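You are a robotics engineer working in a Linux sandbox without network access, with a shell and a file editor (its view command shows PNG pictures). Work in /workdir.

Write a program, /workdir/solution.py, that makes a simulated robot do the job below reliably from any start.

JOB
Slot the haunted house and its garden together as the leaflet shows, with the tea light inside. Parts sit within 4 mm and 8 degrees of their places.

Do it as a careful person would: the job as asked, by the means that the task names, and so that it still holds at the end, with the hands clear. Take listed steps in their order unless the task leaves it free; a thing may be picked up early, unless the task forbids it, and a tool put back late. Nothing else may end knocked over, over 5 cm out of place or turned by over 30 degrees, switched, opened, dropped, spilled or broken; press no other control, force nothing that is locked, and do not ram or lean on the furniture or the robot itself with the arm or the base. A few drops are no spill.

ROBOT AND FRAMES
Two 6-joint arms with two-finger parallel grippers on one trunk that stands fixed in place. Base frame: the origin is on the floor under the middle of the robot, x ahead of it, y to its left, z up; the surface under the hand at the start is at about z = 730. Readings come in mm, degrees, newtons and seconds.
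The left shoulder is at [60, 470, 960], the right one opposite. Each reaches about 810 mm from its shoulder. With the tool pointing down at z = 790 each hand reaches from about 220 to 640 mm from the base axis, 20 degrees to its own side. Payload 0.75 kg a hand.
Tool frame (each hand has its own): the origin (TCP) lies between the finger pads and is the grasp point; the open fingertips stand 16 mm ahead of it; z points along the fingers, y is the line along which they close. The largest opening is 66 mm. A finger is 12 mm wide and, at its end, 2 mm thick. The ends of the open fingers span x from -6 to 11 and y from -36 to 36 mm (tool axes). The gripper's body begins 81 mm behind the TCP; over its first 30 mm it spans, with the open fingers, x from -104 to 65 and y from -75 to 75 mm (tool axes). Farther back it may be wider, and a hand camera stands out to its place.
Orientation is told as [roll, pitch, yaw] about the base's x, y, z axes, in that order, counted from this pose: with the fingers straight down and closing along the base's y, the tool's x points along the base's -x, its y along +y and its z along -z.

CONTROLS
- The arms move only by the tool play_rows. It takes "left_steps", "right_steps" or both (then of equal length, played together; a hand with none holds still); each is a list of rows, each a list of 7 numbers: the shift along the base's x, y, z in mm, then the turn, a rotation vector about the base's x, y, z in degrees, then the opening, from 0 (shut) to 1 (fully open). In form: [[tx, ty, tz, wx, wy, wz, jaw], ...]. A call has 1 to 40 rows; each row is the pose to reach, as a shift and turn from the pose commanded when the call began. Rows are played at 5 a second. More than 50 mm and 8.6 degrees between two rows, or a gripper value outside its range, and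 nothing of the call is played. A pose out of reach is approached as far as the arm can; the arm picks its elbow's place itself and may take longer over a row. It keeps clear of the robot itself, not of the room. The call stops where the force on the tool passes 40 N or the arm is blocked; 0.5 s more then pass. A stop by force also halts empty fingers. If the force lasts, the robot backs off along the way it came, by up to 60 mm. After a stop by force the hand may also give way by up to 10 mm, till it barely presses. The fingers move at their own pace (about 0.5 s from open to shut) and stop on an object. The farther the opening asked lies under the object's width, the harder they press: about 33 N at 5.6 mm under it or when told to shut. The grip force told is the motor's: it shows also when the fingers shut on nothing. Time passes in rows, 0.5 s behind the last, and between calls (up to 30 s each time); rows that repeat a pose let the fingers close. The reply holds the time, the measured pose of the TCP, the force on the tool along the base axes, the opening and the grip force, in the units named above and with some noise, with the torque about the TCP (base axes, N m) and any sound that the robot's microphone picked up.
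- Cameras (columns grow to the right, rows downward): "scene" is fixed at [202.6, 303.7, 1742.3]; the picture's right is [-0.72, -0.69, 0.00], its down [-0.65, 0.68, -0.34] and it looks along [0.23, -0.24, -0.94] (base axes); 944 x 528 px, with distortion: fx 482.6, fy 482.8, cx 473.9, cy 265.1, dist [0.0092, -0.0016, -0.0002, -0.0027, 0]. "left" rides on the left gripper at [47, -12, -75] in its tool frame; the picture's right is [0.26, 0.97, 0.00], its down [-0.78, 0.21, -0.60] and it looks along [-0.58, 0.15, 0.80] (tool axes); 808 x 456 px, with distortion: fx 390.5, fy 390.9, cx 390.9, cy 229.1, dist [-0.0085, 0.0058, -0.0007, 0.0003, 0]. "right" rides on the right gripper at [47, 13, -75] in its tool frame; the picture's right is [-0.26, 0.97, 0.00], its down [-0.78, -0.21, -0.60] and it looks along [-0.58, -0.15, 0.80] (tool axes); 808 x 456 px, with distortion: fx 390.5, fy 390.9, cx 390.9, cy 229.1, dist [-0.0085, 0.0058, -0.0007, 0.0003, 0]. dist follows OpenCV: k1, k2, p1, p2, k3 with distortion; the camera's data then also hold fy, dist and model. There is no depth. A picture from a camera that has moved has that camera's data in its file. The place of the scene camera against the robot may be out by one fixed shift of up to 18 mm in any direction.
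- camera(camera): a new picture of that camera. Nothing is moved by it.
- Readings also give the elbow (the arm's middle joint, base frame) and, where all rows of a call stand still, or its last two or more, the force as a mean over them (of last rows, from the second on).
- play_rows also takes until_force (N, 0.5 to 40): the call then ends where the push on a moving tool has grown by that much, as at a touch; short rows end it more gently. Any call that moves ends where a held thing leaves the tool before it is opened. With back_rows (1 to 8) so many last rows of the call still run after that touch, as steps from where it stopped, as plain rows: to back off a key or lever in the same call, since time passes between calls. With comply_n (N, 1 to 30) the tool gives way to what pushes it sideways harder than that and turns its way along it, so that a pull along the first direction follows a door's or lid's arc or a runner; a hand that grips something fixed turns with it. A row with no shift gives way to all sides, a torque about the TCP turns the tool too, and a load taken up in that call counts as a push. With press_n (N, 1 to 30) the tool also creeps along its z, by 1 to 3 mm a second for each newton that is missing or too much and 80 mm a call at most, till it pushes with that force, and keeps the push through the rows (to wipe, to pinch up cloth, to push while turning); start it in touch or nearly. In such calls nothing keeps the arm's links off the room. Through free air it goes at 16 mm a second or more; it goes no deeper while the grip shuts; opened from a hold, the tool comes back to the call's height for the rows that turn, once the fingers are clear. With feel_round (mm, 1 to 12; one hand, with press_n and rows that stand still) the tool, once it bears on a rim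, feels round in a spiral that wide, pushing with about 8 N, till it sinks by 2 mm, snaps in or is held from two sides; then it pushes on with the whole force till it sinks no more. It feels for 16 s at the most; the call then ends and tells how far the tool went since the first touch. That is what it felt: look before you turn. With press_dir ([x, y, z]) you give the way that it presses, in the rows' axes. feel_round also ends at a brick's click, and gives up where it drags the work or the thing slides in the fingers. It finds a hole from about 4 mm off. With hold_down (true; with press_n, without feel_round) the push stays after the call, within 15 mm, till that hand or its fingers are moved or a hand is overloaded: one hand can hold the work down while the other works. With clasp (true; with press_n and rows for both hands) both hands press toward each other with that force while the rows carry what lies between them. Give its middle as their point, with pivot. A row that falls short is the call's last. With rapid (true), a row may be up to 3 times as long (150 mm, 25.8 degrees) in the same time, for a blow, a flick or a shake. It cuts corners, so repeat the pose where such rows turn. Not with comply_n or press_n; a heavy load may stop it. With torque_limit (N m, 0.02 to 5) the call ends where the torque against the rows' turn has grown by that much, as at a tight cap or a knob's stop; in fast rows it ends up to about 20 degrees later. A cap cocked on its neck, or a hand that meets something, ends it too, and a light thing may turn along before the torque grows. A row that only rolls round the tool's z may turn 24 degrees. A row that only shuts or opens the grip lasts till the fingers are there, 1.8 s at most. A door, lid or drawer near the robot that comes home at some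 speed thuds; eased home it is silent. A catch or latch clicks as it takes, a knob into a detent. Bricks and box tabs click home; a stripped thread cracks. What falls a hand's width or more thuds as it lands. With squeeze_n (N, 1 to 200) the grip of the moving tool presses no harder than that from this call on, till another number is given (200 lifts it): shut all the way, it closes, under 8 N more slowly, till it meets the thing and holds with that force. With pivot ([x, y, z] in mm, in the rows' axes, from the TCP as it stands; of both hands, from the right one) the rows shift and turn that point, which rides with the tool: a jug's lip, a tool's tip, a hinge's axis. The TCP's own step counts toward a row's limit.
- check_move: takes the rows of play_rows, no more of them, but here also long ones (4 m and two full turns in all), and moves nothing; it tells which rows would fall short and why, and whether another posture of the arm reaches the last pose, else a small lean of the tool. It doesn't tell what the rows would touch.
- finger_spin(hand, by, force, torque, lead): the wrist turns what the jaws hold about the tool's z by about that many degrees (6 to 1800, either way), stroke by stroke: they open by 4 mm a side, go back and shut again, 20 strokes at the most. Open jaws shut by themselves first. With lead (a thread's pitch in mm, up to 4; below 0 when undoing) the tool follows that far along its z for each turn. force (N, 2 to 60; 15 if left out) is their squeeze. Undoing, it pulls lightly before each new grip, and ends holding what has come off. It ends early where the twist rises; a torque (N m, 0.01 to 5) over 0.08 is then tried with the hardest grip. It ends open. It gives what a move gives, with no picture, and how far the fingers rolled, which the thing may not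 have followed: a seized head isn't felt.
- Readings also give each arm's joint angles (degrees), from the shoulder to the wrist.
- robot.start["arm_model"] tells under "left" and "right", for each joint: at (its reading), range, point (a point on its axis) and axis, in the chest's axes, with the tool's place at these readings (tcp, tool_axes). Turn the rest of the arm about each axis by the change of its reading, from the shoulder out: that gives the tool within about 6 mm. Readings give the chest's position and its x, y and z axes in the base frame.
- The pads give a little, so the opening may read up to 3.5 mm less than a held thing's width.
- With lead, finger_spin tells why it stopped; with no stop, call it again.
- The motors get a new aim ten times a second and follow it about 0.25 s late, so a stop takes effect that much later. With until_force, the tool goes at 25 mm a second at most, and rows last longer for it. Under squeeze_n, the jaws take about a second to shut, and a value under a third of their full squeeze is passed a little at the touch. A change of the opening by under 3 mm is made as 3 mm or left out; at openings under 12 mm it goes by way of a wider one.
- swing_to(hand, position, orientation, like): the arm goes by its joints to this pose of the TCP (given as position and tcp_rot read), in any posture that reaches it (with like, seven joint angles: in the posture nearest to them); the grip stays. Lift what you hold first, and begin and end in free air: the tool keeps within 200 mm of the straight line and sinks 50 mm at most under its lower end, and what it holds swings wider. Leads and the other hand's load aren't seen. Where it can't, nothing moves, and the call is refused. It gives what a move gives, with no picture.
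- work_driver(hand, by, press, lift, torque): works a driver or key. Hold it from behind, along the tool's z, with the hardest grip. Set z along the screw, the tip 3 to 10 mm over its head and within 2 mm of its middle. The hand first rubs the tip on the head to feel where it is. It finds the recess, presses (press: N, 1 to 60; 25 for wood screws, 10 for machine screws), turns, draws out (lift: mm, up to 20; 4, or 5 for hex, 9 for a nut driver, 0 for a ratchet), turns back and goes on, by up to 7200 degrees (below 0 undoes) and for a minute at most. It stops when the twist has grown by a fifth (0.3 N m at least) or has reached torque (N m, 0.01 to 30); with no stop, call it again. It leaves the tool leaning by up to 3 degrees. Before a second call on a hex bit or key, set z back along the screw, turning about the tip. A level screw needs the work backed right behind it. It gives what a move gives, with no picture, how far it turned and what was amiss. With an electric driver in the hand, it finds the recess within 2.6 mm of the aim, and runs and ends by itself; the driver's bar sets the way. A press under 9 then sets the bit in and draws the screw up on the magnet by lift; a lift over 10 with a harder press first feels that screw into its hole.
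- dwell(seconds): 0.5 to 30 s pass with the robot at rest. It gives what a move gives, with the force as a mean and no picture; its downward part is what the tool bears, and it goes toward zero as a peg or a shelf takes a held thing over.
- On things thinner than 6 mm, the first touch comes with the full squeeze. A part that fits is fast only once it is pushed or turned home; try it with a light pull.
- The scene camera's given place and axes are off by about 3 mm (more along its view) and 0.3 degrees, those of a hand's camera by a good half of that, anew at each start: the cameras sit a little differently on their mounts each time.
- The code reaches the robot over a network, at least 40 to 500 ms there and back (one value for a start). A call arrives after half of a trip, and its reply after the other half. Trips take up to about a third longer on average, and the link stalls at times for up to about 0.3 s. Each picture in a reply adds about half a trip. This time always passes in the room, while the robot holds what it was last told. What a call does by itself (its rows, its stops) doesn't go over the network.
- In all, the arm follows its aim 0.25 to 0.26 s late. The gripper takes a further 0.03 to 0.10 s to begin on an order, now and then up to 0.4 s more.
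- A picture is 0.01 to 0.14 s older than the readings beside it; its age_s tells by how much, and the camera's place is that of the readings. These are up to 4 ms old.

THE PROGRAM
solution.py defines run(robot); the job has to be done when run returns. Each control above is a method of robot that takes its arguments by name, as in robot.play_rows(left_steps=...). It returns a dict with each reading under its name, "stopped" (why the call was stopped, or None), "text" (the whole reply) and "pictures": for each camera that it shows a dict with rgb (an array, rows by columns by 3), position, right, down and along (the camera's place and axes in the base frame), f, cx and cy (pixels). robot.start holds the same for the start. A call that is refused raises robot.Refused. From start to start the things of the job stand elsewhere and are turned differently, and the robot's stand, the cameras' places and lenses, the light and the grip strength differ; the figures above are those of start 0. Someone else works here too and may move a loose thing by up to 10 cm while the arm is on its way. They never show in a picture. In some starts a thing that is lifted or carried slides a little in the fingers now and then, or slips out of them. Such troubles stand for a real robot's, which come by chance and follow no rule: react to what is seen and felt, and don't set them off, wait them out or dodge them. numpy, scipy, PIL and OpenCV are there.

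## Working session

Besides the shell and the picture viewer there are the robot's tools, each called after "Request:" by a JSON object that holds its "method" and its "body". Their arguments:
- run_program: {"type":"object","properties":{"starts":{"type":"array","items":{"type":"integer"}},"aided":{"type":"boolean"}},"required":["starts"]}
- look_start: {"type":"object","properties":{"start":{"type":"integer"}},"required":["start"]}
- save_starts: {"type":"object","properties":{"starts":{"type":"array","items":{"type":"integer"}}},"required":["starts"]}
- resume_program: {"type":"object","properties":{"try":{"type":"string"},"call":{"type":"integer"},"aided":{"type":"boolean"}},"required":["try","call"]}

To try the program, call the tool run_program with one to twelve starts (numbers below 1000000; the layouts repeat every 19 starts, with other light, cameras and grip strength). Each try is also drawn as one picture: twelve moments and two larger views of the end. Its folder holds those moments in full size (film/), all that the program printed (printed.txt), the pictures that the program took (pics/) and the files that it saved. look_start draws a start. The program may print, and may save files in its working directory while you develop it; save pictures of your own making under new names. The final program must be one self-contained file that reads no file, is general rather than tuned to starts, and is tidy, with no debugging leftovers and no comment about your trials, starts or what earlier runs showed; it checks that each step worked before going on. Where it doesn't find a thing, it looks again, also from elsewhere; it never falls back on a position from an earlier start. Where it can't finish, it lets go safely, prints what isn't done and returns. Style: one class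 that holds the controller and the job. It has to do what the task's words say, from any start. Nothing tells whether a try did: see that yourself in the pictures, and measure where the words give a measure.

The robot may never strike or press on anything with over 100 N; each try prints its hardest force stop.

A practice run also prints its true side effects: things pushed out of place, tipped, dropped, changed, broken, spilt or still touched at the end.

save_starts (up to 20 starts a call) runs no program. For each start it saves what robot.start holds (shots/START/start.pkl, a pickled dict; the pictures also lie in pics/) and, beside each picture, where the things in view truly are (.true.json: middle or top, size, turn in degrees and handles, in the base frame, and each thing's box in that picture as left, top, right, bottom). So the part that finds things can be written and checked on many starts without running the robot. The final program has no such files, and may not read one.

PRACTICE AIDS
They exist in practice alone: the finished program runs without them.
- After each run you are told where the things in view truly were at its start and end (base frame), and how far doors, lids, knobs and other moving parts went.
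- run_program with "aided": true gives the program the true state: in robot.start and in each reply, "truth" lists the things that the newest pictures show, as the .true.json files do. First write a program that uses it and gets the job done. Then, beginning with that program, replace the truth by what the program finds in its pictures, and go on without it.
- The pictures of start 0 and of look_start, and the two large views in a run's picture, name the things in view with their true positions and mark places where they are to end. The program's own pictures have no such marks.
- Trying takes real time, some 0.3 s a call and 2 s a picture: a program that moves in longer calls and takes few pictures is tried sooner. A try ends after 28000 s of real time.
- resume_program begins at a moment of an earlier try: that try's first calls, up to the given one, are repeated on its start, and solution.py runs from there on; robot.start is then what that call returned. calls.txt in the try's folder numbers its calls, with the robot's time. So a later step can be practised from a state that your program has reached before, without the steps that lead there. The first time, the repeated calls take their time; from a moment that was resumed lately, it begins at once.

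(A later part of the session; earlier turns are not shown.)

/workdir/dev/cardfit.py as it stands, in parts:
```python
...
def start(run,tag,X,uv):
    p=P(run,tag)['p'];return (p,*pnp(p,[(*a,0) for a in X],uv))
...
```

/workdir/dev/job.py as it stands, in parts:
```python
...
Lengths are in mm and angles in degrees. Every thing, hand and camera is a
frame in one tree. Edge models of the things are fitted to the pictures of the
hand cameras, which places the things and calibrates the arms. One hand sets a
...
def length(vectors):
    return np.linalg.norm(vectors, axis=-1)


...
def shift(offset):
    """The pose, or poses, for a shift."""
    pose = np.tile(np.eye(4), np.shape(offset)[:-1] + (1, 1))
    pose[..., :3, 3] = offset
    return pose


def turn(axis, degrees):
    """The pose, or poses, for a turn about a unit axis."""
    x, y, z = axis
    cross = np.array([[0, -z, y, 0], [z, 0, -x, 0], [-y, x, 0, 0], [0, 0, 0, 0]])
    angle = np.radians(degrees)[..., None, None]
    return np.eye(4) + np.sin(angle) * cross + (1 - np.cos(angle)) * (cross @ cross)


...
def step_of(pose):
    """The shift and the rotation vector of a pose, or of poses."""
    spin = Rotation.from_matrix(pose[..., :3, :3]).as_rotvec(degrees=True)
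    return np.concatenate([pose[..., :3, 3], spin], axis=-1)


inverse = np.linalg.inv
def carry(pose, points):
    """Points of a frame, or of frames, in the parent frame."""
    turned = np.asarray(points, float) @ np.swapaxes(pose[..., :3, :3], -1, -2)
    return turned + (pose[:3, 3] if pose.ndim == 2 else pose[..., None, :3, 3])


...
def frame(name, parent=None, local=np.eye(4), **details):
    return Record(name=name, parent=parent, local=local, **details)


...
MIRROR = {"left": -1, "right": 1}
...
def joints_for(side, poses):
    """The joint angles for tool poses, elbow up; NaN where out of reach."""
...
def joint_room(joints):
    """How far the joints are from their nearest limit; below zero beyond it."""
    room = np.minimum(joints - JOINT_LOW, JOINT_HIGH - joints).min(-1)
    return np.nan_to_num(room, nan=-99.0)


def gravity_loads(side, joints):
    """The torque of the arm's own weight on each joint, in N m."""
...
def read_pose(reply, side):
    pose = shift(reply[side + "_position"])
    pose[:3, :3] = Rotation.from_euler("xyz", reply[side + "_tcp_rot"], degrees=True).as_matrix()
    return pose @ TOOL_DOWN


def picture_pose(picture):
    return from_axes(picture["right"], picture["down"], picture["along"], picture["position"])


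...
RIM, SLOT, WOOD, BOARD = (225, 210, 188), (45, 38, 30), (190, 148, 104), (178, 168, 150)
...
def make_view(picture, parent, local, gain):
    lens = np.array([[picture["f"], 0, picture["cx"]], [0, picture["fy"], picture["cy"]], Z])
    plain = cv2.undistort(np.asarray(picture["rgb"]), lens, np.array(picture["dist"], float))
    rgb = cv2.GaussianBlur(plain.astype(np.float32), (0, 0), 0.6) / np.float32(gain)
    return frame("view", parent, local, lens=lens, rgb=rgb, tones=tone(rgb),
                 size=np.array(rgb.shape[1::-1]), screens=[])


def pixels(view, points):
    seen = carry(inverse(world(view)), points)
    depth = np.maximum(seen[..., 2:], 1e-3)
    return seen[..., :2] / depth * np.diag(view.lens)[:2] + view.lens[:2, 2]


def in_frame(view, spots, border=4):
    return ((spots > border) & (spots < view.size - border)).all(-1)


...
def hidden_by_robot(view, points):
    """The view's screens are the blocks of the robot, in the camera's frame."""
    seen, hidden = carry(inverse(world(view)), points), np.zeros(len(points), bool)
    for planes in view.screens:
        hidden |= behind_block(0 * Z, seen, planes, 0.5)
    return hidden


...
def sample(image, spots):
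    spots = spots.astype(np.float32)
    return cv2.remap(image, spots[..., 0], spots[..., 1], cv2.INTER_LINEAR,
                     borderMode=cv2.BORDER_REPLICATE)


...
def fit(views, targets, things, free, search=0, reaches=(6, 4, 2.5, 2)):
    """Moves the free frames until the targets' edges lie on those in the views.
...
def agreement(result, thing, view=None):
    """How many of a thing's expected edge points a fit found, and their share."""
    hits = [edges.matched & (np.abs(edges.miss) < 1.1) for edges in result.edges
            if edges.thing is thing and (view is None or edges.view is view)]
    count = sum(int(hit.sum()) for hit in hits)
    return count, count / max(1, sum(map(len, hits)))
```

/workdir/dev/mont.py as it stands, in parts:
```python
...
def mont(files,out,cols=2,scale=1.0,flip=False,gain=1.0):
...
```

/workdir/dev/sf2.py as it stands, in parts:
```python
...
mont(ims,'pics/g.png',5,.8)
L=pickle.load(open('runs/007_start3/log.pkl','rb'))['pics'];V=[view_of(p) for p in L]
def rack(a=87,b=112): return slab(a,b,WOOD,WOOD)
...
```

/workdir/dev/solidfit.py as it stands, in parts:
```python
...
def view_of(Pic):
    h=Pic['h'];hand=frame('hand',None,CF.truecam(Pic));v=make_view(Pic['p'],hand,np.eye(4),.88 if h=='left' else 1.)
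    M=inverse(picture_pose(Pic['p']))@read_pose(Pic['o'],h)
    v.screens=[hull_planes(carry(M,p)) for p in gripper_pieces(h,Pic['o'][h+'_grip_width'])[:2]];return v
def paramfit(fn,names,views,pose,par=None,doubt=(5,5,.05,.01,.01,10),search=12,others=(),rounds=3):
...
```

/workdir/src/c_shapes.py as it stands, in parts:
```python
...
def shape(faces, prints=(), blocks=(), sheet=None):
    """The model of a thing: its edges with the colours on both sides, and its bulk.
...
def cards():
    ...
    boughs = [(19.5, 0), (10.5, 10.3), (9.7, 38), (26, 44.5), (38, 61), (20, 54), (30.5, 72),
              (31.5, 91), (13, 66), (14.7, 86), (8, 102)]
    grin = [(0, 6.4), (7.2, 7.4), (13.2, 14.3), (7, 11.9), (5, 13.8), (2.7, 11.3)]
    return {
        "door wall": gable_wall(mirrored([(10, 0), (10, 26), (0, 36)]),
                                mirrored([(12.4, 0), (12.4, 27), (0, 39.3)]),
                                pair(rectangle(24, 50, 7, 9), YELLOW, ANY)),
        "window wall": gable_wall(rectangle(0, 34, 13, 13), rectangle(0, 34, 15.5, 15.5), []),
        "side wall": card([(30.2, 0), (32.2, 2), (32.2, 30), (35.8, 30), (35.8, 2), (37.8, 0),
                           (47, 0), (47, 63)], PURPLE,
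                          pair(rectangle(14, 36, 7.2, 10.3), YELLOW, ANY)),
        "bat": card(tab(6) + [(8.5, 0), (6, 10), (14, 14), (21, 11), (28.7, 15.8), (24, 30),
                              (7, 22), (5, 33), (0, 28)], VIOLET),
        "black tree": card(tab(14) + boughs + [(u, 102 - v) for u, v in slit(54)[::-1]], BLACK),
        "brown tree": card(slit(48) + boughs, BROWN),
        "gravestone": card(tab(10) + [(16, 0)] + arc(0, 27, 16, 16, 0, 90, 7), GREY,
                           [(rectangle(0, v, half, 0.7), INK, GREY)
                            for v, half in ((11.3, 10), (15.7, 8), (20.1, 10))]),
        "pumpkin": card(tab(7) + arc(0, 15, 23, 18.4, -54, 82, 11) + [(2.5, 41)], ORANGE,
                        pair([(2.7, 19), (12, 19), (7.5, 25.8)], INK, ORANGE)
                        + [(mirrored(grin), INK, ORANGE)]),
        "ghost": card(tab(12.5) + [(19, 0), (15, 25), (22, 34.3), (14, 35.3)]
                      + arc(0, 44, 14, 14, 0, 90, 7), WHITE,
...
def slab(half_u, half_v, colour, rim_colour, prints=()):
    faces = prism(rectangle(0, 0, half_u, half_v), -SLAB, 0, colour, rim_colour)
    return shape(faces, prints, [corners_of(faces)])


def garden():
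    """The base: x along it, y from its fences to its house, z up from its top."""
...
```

View /workdir/pics/g.png

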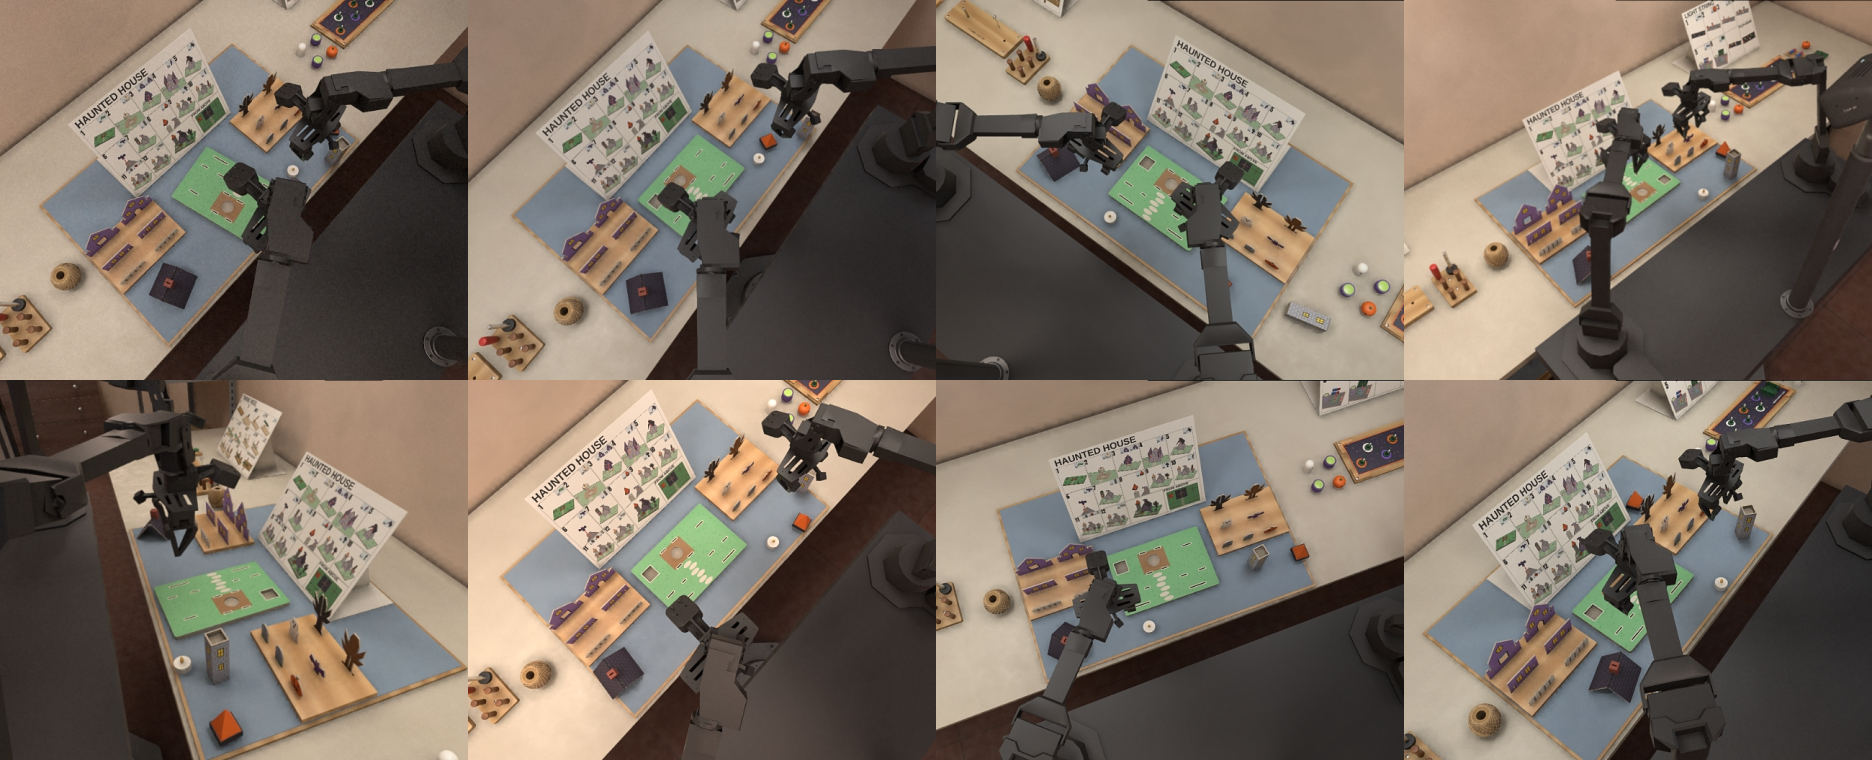

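```bash
cd /workdir && cat > dev/sf3.py <<'E'
from solidfit import *
import json
L=pickle.load(open('runs/007_start3/log.pkl','rb'))['pics'];V=[view_of(p) for p in L]
def rack(a=87,b=112): return slab(a,b,WOOD,WOOD)
C=cards();up=turn(Z,-90)
T=json.load(open('shots/3/pics/000_scene.true.json'));T=T if isinstance(T,list) else T['things']
oth=[frame(t['name'],None,shift((*t['centre'][:2],t['foot_top_z'][0]+(0 if t['name'] in('side wall','brown tree') else 9)))@turn(Z,t['yaw']),shape=C[t['name'].replace('card ','')]) for t in T if t['name'].replace('card ','') in C]
ims=paramfit(rack,['a','b'],V[11:16],shift((552,345,751)),par=dict(a=87,b=128),others=oth,doubt=(8,8,.5,.3,.3,3),search=10,rounds=5)
ims+=paramfit(rack,['a','b'],V[25:30],shift((552,-245,751)),par=dict(a=87,b=112),others=oth,doubt=(8,8,.5,.3,.3,3),search=10,rounds=5)
def leaflet(w=210,l=290,lean=30):
    face=carry(turn(Y,lean),[(0,w,0),(0,-w,0),(0,-w,l),(0,w,l)])
    return shape([(face,(215,205,195))])
S=pickle.load(open('shots/3/start.pkl','rb'));p=S['pictures']['scene']
cam=frame('cam',None,picture_pose(p));sv=make_view(p,cam,np.eye(4),1.)
b=frame('b',None,shift((485,45,751))@turn(Z,-90),shape=garden())
r=fit([sv],[b],[b],[(cam,[10,10,10,.3,.3,.3])],search=12);print(agreement(r,b),step_of(inverse(picture_pose(p))@cam.local))
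ims+=paramfit(leaflet,['w','l','lean'],[sv,V[11],V[12],V[25],V[26]],shift((660,50,739)),doubt=(8,8,.5,.01,.01,3),search=5,rounds=6,others=oth)
mont(ims,'pics/g.png',5,.3)
for v,n in ((V[12],'left'),(V[26],'right')):
  for q in ((520,345,751),(680,120,775),(680,-20,775),(700,300,739),(680,220,775),(680,-140,775)):
    u=pixels(v,np.array([q],float))
    if in_frame(v,u)[0]: print(n,q,v.rgb[int(u[0,1]),int(u[0,0])])
E
python3 dev/sf3.py
```

```text
rack {'a': '86.13(0.23)', 'b': '126.77(0.27)'} [559.05 349.6  738.81  -2.05   0.11  -0.15] (397, 0.659468438538206)
rack {'a': '86.56(2.84)', 'b': '114.89(0.55)'} [ 549.05 -250.83  751.82   -0.21   -0.29   -0.07] (426, 0.505938242280285)
(313, 0.21766342141863698) [-1.66 -5.85 -1.28  0.11 -0.08  0.08]
leaflet {'w': '213.59(0.43)', 'l': '289.01(0.80)', 'lean': '33.72(0.79)'} [660.7   39.34 741.08   0.    -0.     0.18] (308, 0.3737864077669903)
left (520, 345, 751) [173.96 133.02 100.41]
left (680, 120, 775) [102.16  89.6   80.38]
left (680, -20, 775) [20.3  15.94 13.48]
left (700, 300, 739) [71.79 49.92 74.68]
left (680, 220, 775) [107.98  67.29  57.18]
right (680, 120, 775) [21.45 19.14 18.15]
right (680, -20, 775) [ 92.63 108.62  84.8 ]
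right (680, -140, 775) [ 72.86 105.49  71.69]
```

View /workdir/pics/g.png

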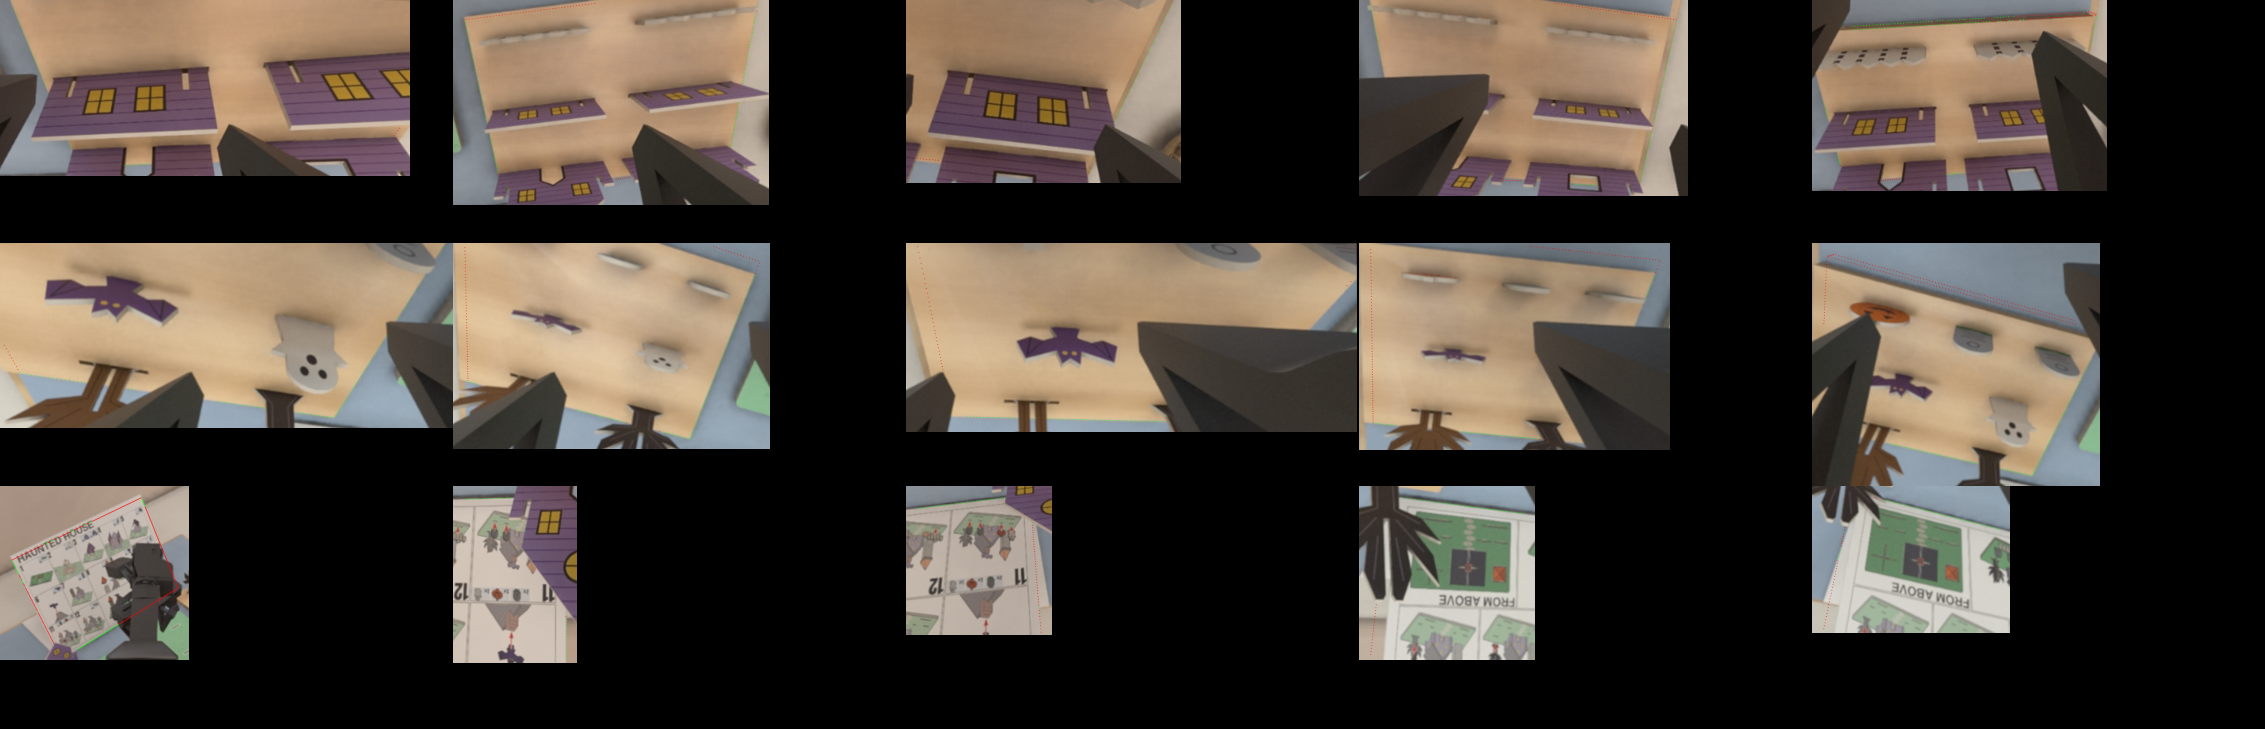

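```bash
cd /workdir && cat > dev/sf4.py <<'E'
from solidfit import *
L=pickle.load(open('runs/007_start3/log.pkl','rb'))['pics'];V=[view_of(p) for p in L]
def prof(v,a,b,n=161):
    P=np.linspace(a,b,n);u=pixels(v,P);ok=in_frame(v,u)&~hidden_by_robot(v,P);t=sample(v.tones,u[None])[0];d=length(t[2:]-t[:-2])*ok[1:-1]*ok[2:]*ok[:-2]
    i=[k for k in range(1,len(d)-1) if d[k]>=d[k-1] and d[k]>d[k+1] and d[k]>.25];return [(P[k+1][:2].round(1).tolist(),round(float(d[k]),1)) for k in sorted(i,key=lambda k:-d[k])[:2]]
for nm,idx,lines in (('L',(12,14,15),[((440,343),(485,343)),((625,343),(670,343)),((515,190),(515,240)),((515,450),(515,500))]),('R',(26,28,29),[((440,-280),(485,-280)),((622,-245),(670,-245)),((520,-160),(520,-110)),((520,-340),(520,-400))])):
    for a,b in lines: print(nm,a,[prof(V[i],(*a,751),(*b,751)) for i in idx])
S=pickle.load(open('shots/14/start.pkl','rb'));p=S['pictures']['scene'];cv2.imwrite('pics/g.png',cv2.resize(p['rgb'][:330,300:700,::-1],None,fx=2.5,fy=2.5,interpolation=cv2.INTER_CUBIC))
E
python3 dev/sf4.py
```

```text
L (440, 343) [[], [], [([471.2, 343.0], 0.7), ([468.1, 343.0], 0.7)]]
L (625, 343) [[([640.2, 343.0], 0.6), ([641.0, 343.0], 0.6)], [([635.1, 343.0], 0.6)], [([636.8, 343.0], 0.5), ([636.2, 343.0], 0.5)]]
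L (515, 190) [[([515.0, 225.6], 0.8)], [([515.0, 227.5], 0.9), ([515.0, 198.1], 0.9)], []]
L (515, 450) [[([515.0, 465.6], 0.5)], [([515.0, 471.2], 0.4)], []]
R (440, -280) [[], [([471.5, -280.0], 0.9)], [([469.5, -280.0], 0.6), ([472.6, -280.0], 0.5)]]
R (622, -245) [[([636.1, -245.0], 0.6)], [([637.6, -245.0], 0.6)], [([640.0, -245.0], 0.5), ([639.4, -245.0], 0.5)]]
R (520, -160) [[([520.0, -135.9], 0.8), ([520.0, -119.1], 0.6)], [], [([520.0, -134.7], 0.7), ([520.0, -112.5], 0.3)]]
R (520, -340) [[([520.0, -376.4], 0.6)], [([520.0, -382.4], 0.3), ([520.0, -377.1], 0.3)], [([520.0, -378.6], 0.5)]]
```

View /workdir/pics/g.png

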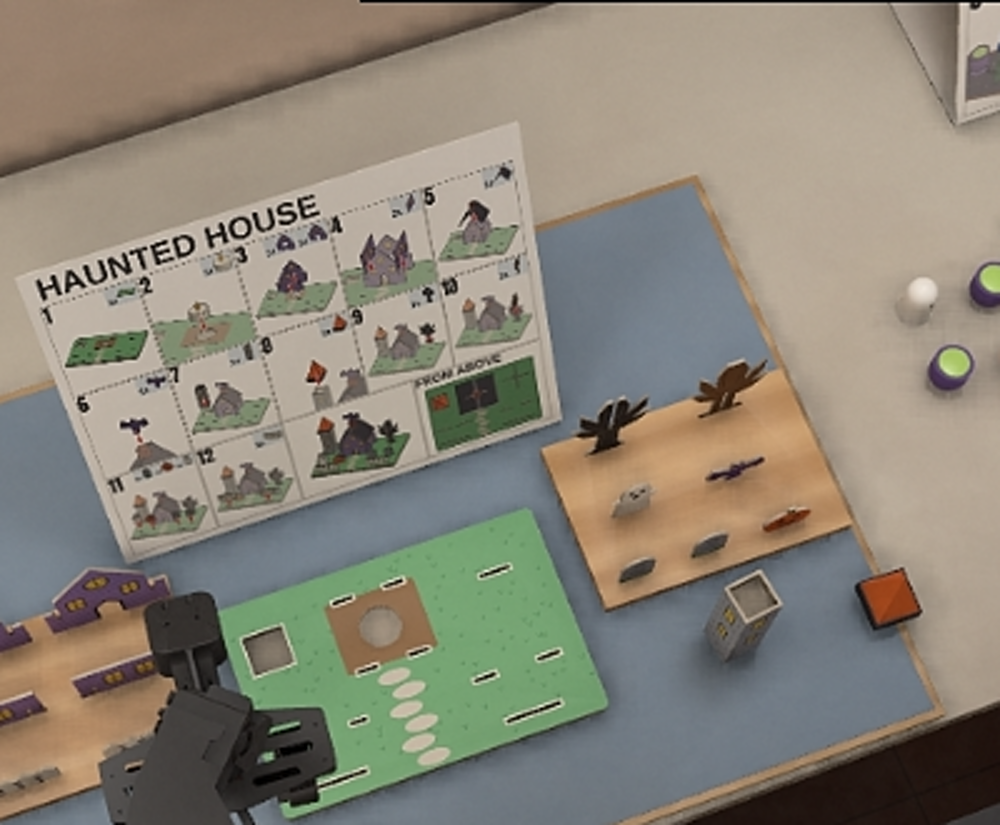

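```bash
cd /workdir && cat > dev/sf5.py <<'E'
from solidfit import *
import json,glob
S=pickle.load(open('shots/14/start.pkl','rb'));p=S['pictures']['scene'];cam=frame('cam',None,picture_pose(p));sv=make_view(p,cam,np.eye(4),1.)
T=json.load(open('shots/14/pics/000_scene.true.json'));T=T if isinstance(T,list) else T['things'];t=T[0];print(t)
b=frame('b',None,shift((*t['centre'][:2],751))@turn(Z,t['yaw']),shape=garden())
r=fit([sv],[b],[b],[(cam,[10,10,10,.3,.3,.3])],search=12);print(agreement(r,b),step_of(inverse(picture_pose(p))@cam.local))
uv=np.array([(127,563),(563,421),(519,123),(18,277)])/2.5+(300-.3,-.3)
def f(x): return (pixels(sv,carry(shift((x[0],x[1],740))@turn(Z,x[2])@turn(Y,x[3]),[(0,x[4],0),(0,-x[4],0),(0,-x[4],x[5]),(0,x[4],x[5])]))-uv).ravel()
r=least_squares(f,[650,0,0,30,210,297]);print(r.x,r.fun)
print('leaflet rgb',sv.rgb[int(160/2.5),int(450/2.5+300)],'green',sv.rgb[int(620/2.5),int(490/2.5+300)],'table',sv.rgb[40,560])
# lag regression
rows={j:[] for j in range(6)}
for f in sorted(glob.glob('runs/0*/log.pkl')):
    R=pickle.load(open(f,'rb'))['recs'];last={}
    for r in R:
        h=r['h'];o=r['o'];C=shift(r['cp']);C[:3,:3]=r['cR'];qc=joints_for(h,C);q=joints_for(h,read_pose(o,h))
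        if h in last and joint_room(q)>0 and not o['stopped'] and o[h+'_grip_width']>5 and not any('reach' in k for k in o):
            d=qc-last[h];tau=gravity_loads(h,q)
            for j in range(6):
                if abs(d[j])>3 and abs(q[j]-qc[j])<4: rows[j].append((np.sign(d[j]),tau[j],q[j]-qc[j],MIRROR[h]))
        last[h]=qc
for j,r in rows.items():
    r=np.array(r);A=np.c_[np.ones(len(r)),r[:,1],-r[:,0],-r[:,0]*np.abs(r[:,1])];x=least_squares(lambda x:np.r_[A@x-r[:,2],x*.05],np.zeros(4),loss='cauchy',f_scale=.2).x
    print(j,len(r),x,'res',np.median(np.abs(A@x-r[:,2])).round(2),'tau',np.percentile(r[:,1],[5,50,95]),[np.median((r[:,2]-A@x)[r[:,3]==s]).round(2) for s in(-1,1)])
E
python3 dev/sf5.py
```

```text
{'name': 'garden base', 'centre': [484.0, 46.0, 745.0], 'size': [300.0, 200.0, 12.0], 'yaw': -91.0, 'tilt': 0, 'foot_top_z': [739.0, 751.0], 'box': [387, 203, 543, 329]}
(1078, 0.7496522948539638) [  2.57  -4.96 -13.37   0.23   0.09   0.45]
[657.81  42.15  -1.39  30.82 210.39 299.94] [ 0.32 -0.21  0.12  0.06 -0.06  0.11 -0.32  0.02]
leaflet rgb [188.85 177.3  165.02] green [118.48 164.89 116.28] table [176.   162.61 144.22]Traceback (most recent call last):
  File "/workdir/dev/sf5.py", line 14, in <module>
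    R=pickle.load(open(f,'rb'))['recs'];last={}
      ~~~~~~~~~~~~~~~~~~~~~~~~~^^^^^^^^
TypeError: list indices must be integers or slices, not str
```

```bash
cd /workdir && sed -i "s#for f in sorted(glob.glob('runs/0\*/log.pkl')):#for f in [f for f in sorted(glob.glob('runs/0*/log.pkl')) if isinstance(pickle.load(open(f,'rb')),dict) and f[5:8]>='007']:#" dev/sf5.py && python3 dev/sf5.py | tail -6; python3 - <<'E'
import pickle,json
S=pickle.load(open('/workdir/shots/3/start.pkl','rb'))
print([k for k in S]); print(json.dumps(S['arm_model']['right'])[:1500])
E
```

```text
0 96 [-0.01 -0.    0.08  0.  ] res 0.11 tau [0. 0. 0.] [np.float64(0.02), np.float64(-0.01)]
1 230 [-0.5   0.22  0.19  0.1 ] res 0.22 tau [3.64 7.27 8.74] [np.float64(0.01), np.float64(-0.05)]
2 134 [ 5.54 -1.78 -2.66  0.85] res 0.54 tau [3.08 3.43 3.65] [np.float64(0.03), np.float64(0.02)]
3 132 [-0.02  0.42  0.2   0.18] res 0.16 tau [-0.28  0.01  0.24] [np.float64(-0.04), np.float64(0.04)]
4 272 [ 0.07 -0.03  0.39 -0.49] res 0.49 tau [0.01 0.15 0.29] [np.float64(0.29), np.float64(0.26)]
5 227 [-0.05  2.2   0.23 -0.06] res 0.19 tau [-0.02  0.    0.08] [np.float64(0.03), np.float64(-0.03)]
['stopped', 'text', 'clock', 'left_position', 'left_tcp_rot', 'left_force', 'left_ft_torque', 'left_grip_width', 'left_grasp_force', 'left_joint angles', 'left_elbow', 'right_position', 'right_tcp_rot', 'right_force', 'right_ft_torque', 'right_grip_width', 'right_grasp_force', 'right_joint angles', 'right_elbow', 'chest position', 'chest axes', 'pictures', 'arm_model']
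{"at": [50.85, 10.54, 0.0, 84.36, 0.09, 85.95, 50.6], "range": [[-175.0, 175.0], [-104.0, 70.0], [0.0, 0.0], [2.0, 178.0], [-175.0, 175.0], [-105.0, 126.0], [-175.0, 175.0]], "point": [[60.0, -470.0, -48.0], [60.0, -470.0, 0.0], [60.0, -470.0, 0.0], [131.6, -382.0, 284.0], [257.4, -227.5, 267.0], [320.3, -150.2, 258.4], [319.2, -151.3, 153.7]], "axis": [[0.0, 0.0, 1.0], [-0.7755, 0.6313, 0.0], [0.0, 0.0, 0.0], [-0.7755, 0.6313, 0.0], [0.629, 0.7727, -0.0855], [-0.7754, 0.6314, 0.0016], [-0.0106, -0.0105, -0.9999]], "slides": [false, false, false, false, false, false, false], "tcp": [318.3, -152.3, 58.7], "tool_axes": [[-0.9999, -0.0034, 0.0098], [-0.0035, 0.9999, -0.0105], [-0.0098, -0.0105, -0.9999]]}
```

```bash
cd /workdir && cat > dev/sf6.py <<'E'
import sys,pickle,glob; sys.path.insert(0,'/workdir/dev')
from job import *
np.set_printoptions(suppress=True,precision=2,linewidth=200)
for f in sorted(glob.glob('runs/0*/log.pkl')):
    R=pickle.load(open(f,'rb'))
    if not isinstance(R,dict): continue
    sw='swing' in open(f.replace('log.pkl','calls.txt')).read()
    rows={};last={}
    for r in R['recs']:
        h=r['h'];o=r['o'];C=shift(r['cp']);C[:3,:3]=r['cR'];qc=joints_for(h,C);q=joints_for(h,read_pose(o,h))
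        if h in last and joint_room(q)>0 and not o['stopped'] and not any('reach' in k for k in o):
            d=qc-last[h];tau=gravity_loads(h,q)
            for j in range(6):
                if abs(d[j])>3 and abs(q[j]-qc[j])<4: rows.setdefault((h,j,np.sign(d[j])),[]).append(q[j]-qc[j])
        last[h]=qc
    for h in MIRROR:
        if any(k[0]==h for k in rows): print(f[5:16],sw,h[0],' | '.join(' '.join('%5.2f'%np.median(rows.get((h,j,s),[np.nan])) for s in(1,-1)) for j in range(6)),R['start'][h+'_tcp_rot'])
E
python3 dev/sf6.py 2>/dev/null; head -5 runs/014_start3/calls.txt | cut -c1-200
```

```text
006_start3/ False l  0.15 -0.14 | -0.30  1.78 | -0.75  1.41 | -0.94 -2.65 | -0.56  2.19 |  1.62  0.52 [0.5, 0.6, -0.1]
007_start3/ False l -0.08 -0.10 | -0.50  0.89 | -0.38  1.01 | -1.03 -1.18 | -0.10  1.16 | -0.48  0.30 [0.5, 0.6, -0.1]
007_start3/ False r -0.07 -0.18 | -0.53  1.03 | -0.33  1.15 | -0.77 -0.47 | -0.00  1.04 |  0.28  0.55 [-0.6, 0.6, 0.2]
008_start1/ True l  0.06  0.08 |  0.26  1.85 |  0.04  1.05 | -0.25  0.16 | -0.43  0.29 | -0.14  0.23 [0.7, 0.7, -0.1]
008_start1/ True r -0.17  0.14 |  0.25  1.93 |  0.02  1.64 | -0.17  0.38 | -0.38  0.24 | -0.29  0.07 [-0.8, 0.5, 0.3]
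008_start22 True l  0.02  0.14 |  0.23  2.01 |  0.02  0.87 | -0.29  0.10 | -0.35  0.18 | -0.17  0.16 [0.5, 0.6, -0.1]
008_start22 True r -0.11  0.14 |  0.17  2.00 |  0.07  1.48 | -0.26  0.30 | -0.31  0.24 | -0.16  0.40 [0.5, 0.8, -0.2]
008_start3/ True l -0.16  0.11 |  0.33  2.05 | -0.12  1.07 | -0.31  0.23 | -0.23  0.36 | -0.18  0.26 [0.5, 0.6, -0.1]
008_start3/ True r -0.06  0.19 |  0.26  1.96 |  0.23  1.21 | -0.15  0.08 | -0.42  0.18 | -0.15  0.17 [-0.6, 0.6, 0.2]
009_start3/ False l -0.08 -0.02 | -0.39  0.53 | -0.97  0.11 | -1.20  0.00 |  0.95  1.77 | -0.11 -0.09 [0.5, 0.6, -0.1]
009_start3/ False r -0.22  0.28 | -0.19  0.21 | -1.00 -0.32 |  0.11  0.31 |  1.11  1.90 | -0.80  0.22 [-0.6, 0.6, 0.2]
010_start3/ False l -0.31   nan |  0.38   nan |   nan -0.40 |   nan   nan |   nan   nan |   nan -0.38 [0.5, 0.6, -0.1]
010_start3/ False r   nan  0.06 | -0.81  0.81 | -0.32  0.92 |   nan  0.93 |  0.66  1.29 | -0.80 -0.21 [-0.6, 0.6, 0.2]
011_start3/ False l -0.30  0.03 | -0.49  1.67 | -1.35 -0.07 |   nan   nan |  1.35  1.17 | -0.24  0.16 [0.5, 0.6, -0.1]
012_start3/ False l -0.08  0.02 | -0.12  1.66 | -1.57 -0.46 | -0.00  0.17 |  1.31  1.51 | -0.30 -0.05 [0.5, 0.6, -0.1]
012_start3/ False r -0.10  0.01 |  0.85  2.39 | -1.19 -1.50 |   nan   nan |  1.67  2.31 | -0.59  0.22 [-0.6, 0.6, 0.2]
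013_start3/ False l -0.07  0.09 |  0.56  2.30 | -1.49 -1.52 |   nan   nan |  1.66  2.35 | -0.36  0.21 [0.5, 0.6, -0.1]
013_start3/ False r -0.22  0.03 | -0.05  1.53 | -1.12 -0.62 |  0.14  0.31 |  1.27  1.66 | -0.50 -0.04 [-0.6, 0.6, 0.2]
1 5.4 s play_rows
2 10.2 s play_rows
3 10.9 s play_rows
4 11.7 s play_rows
5 12.5 s play_rows
```

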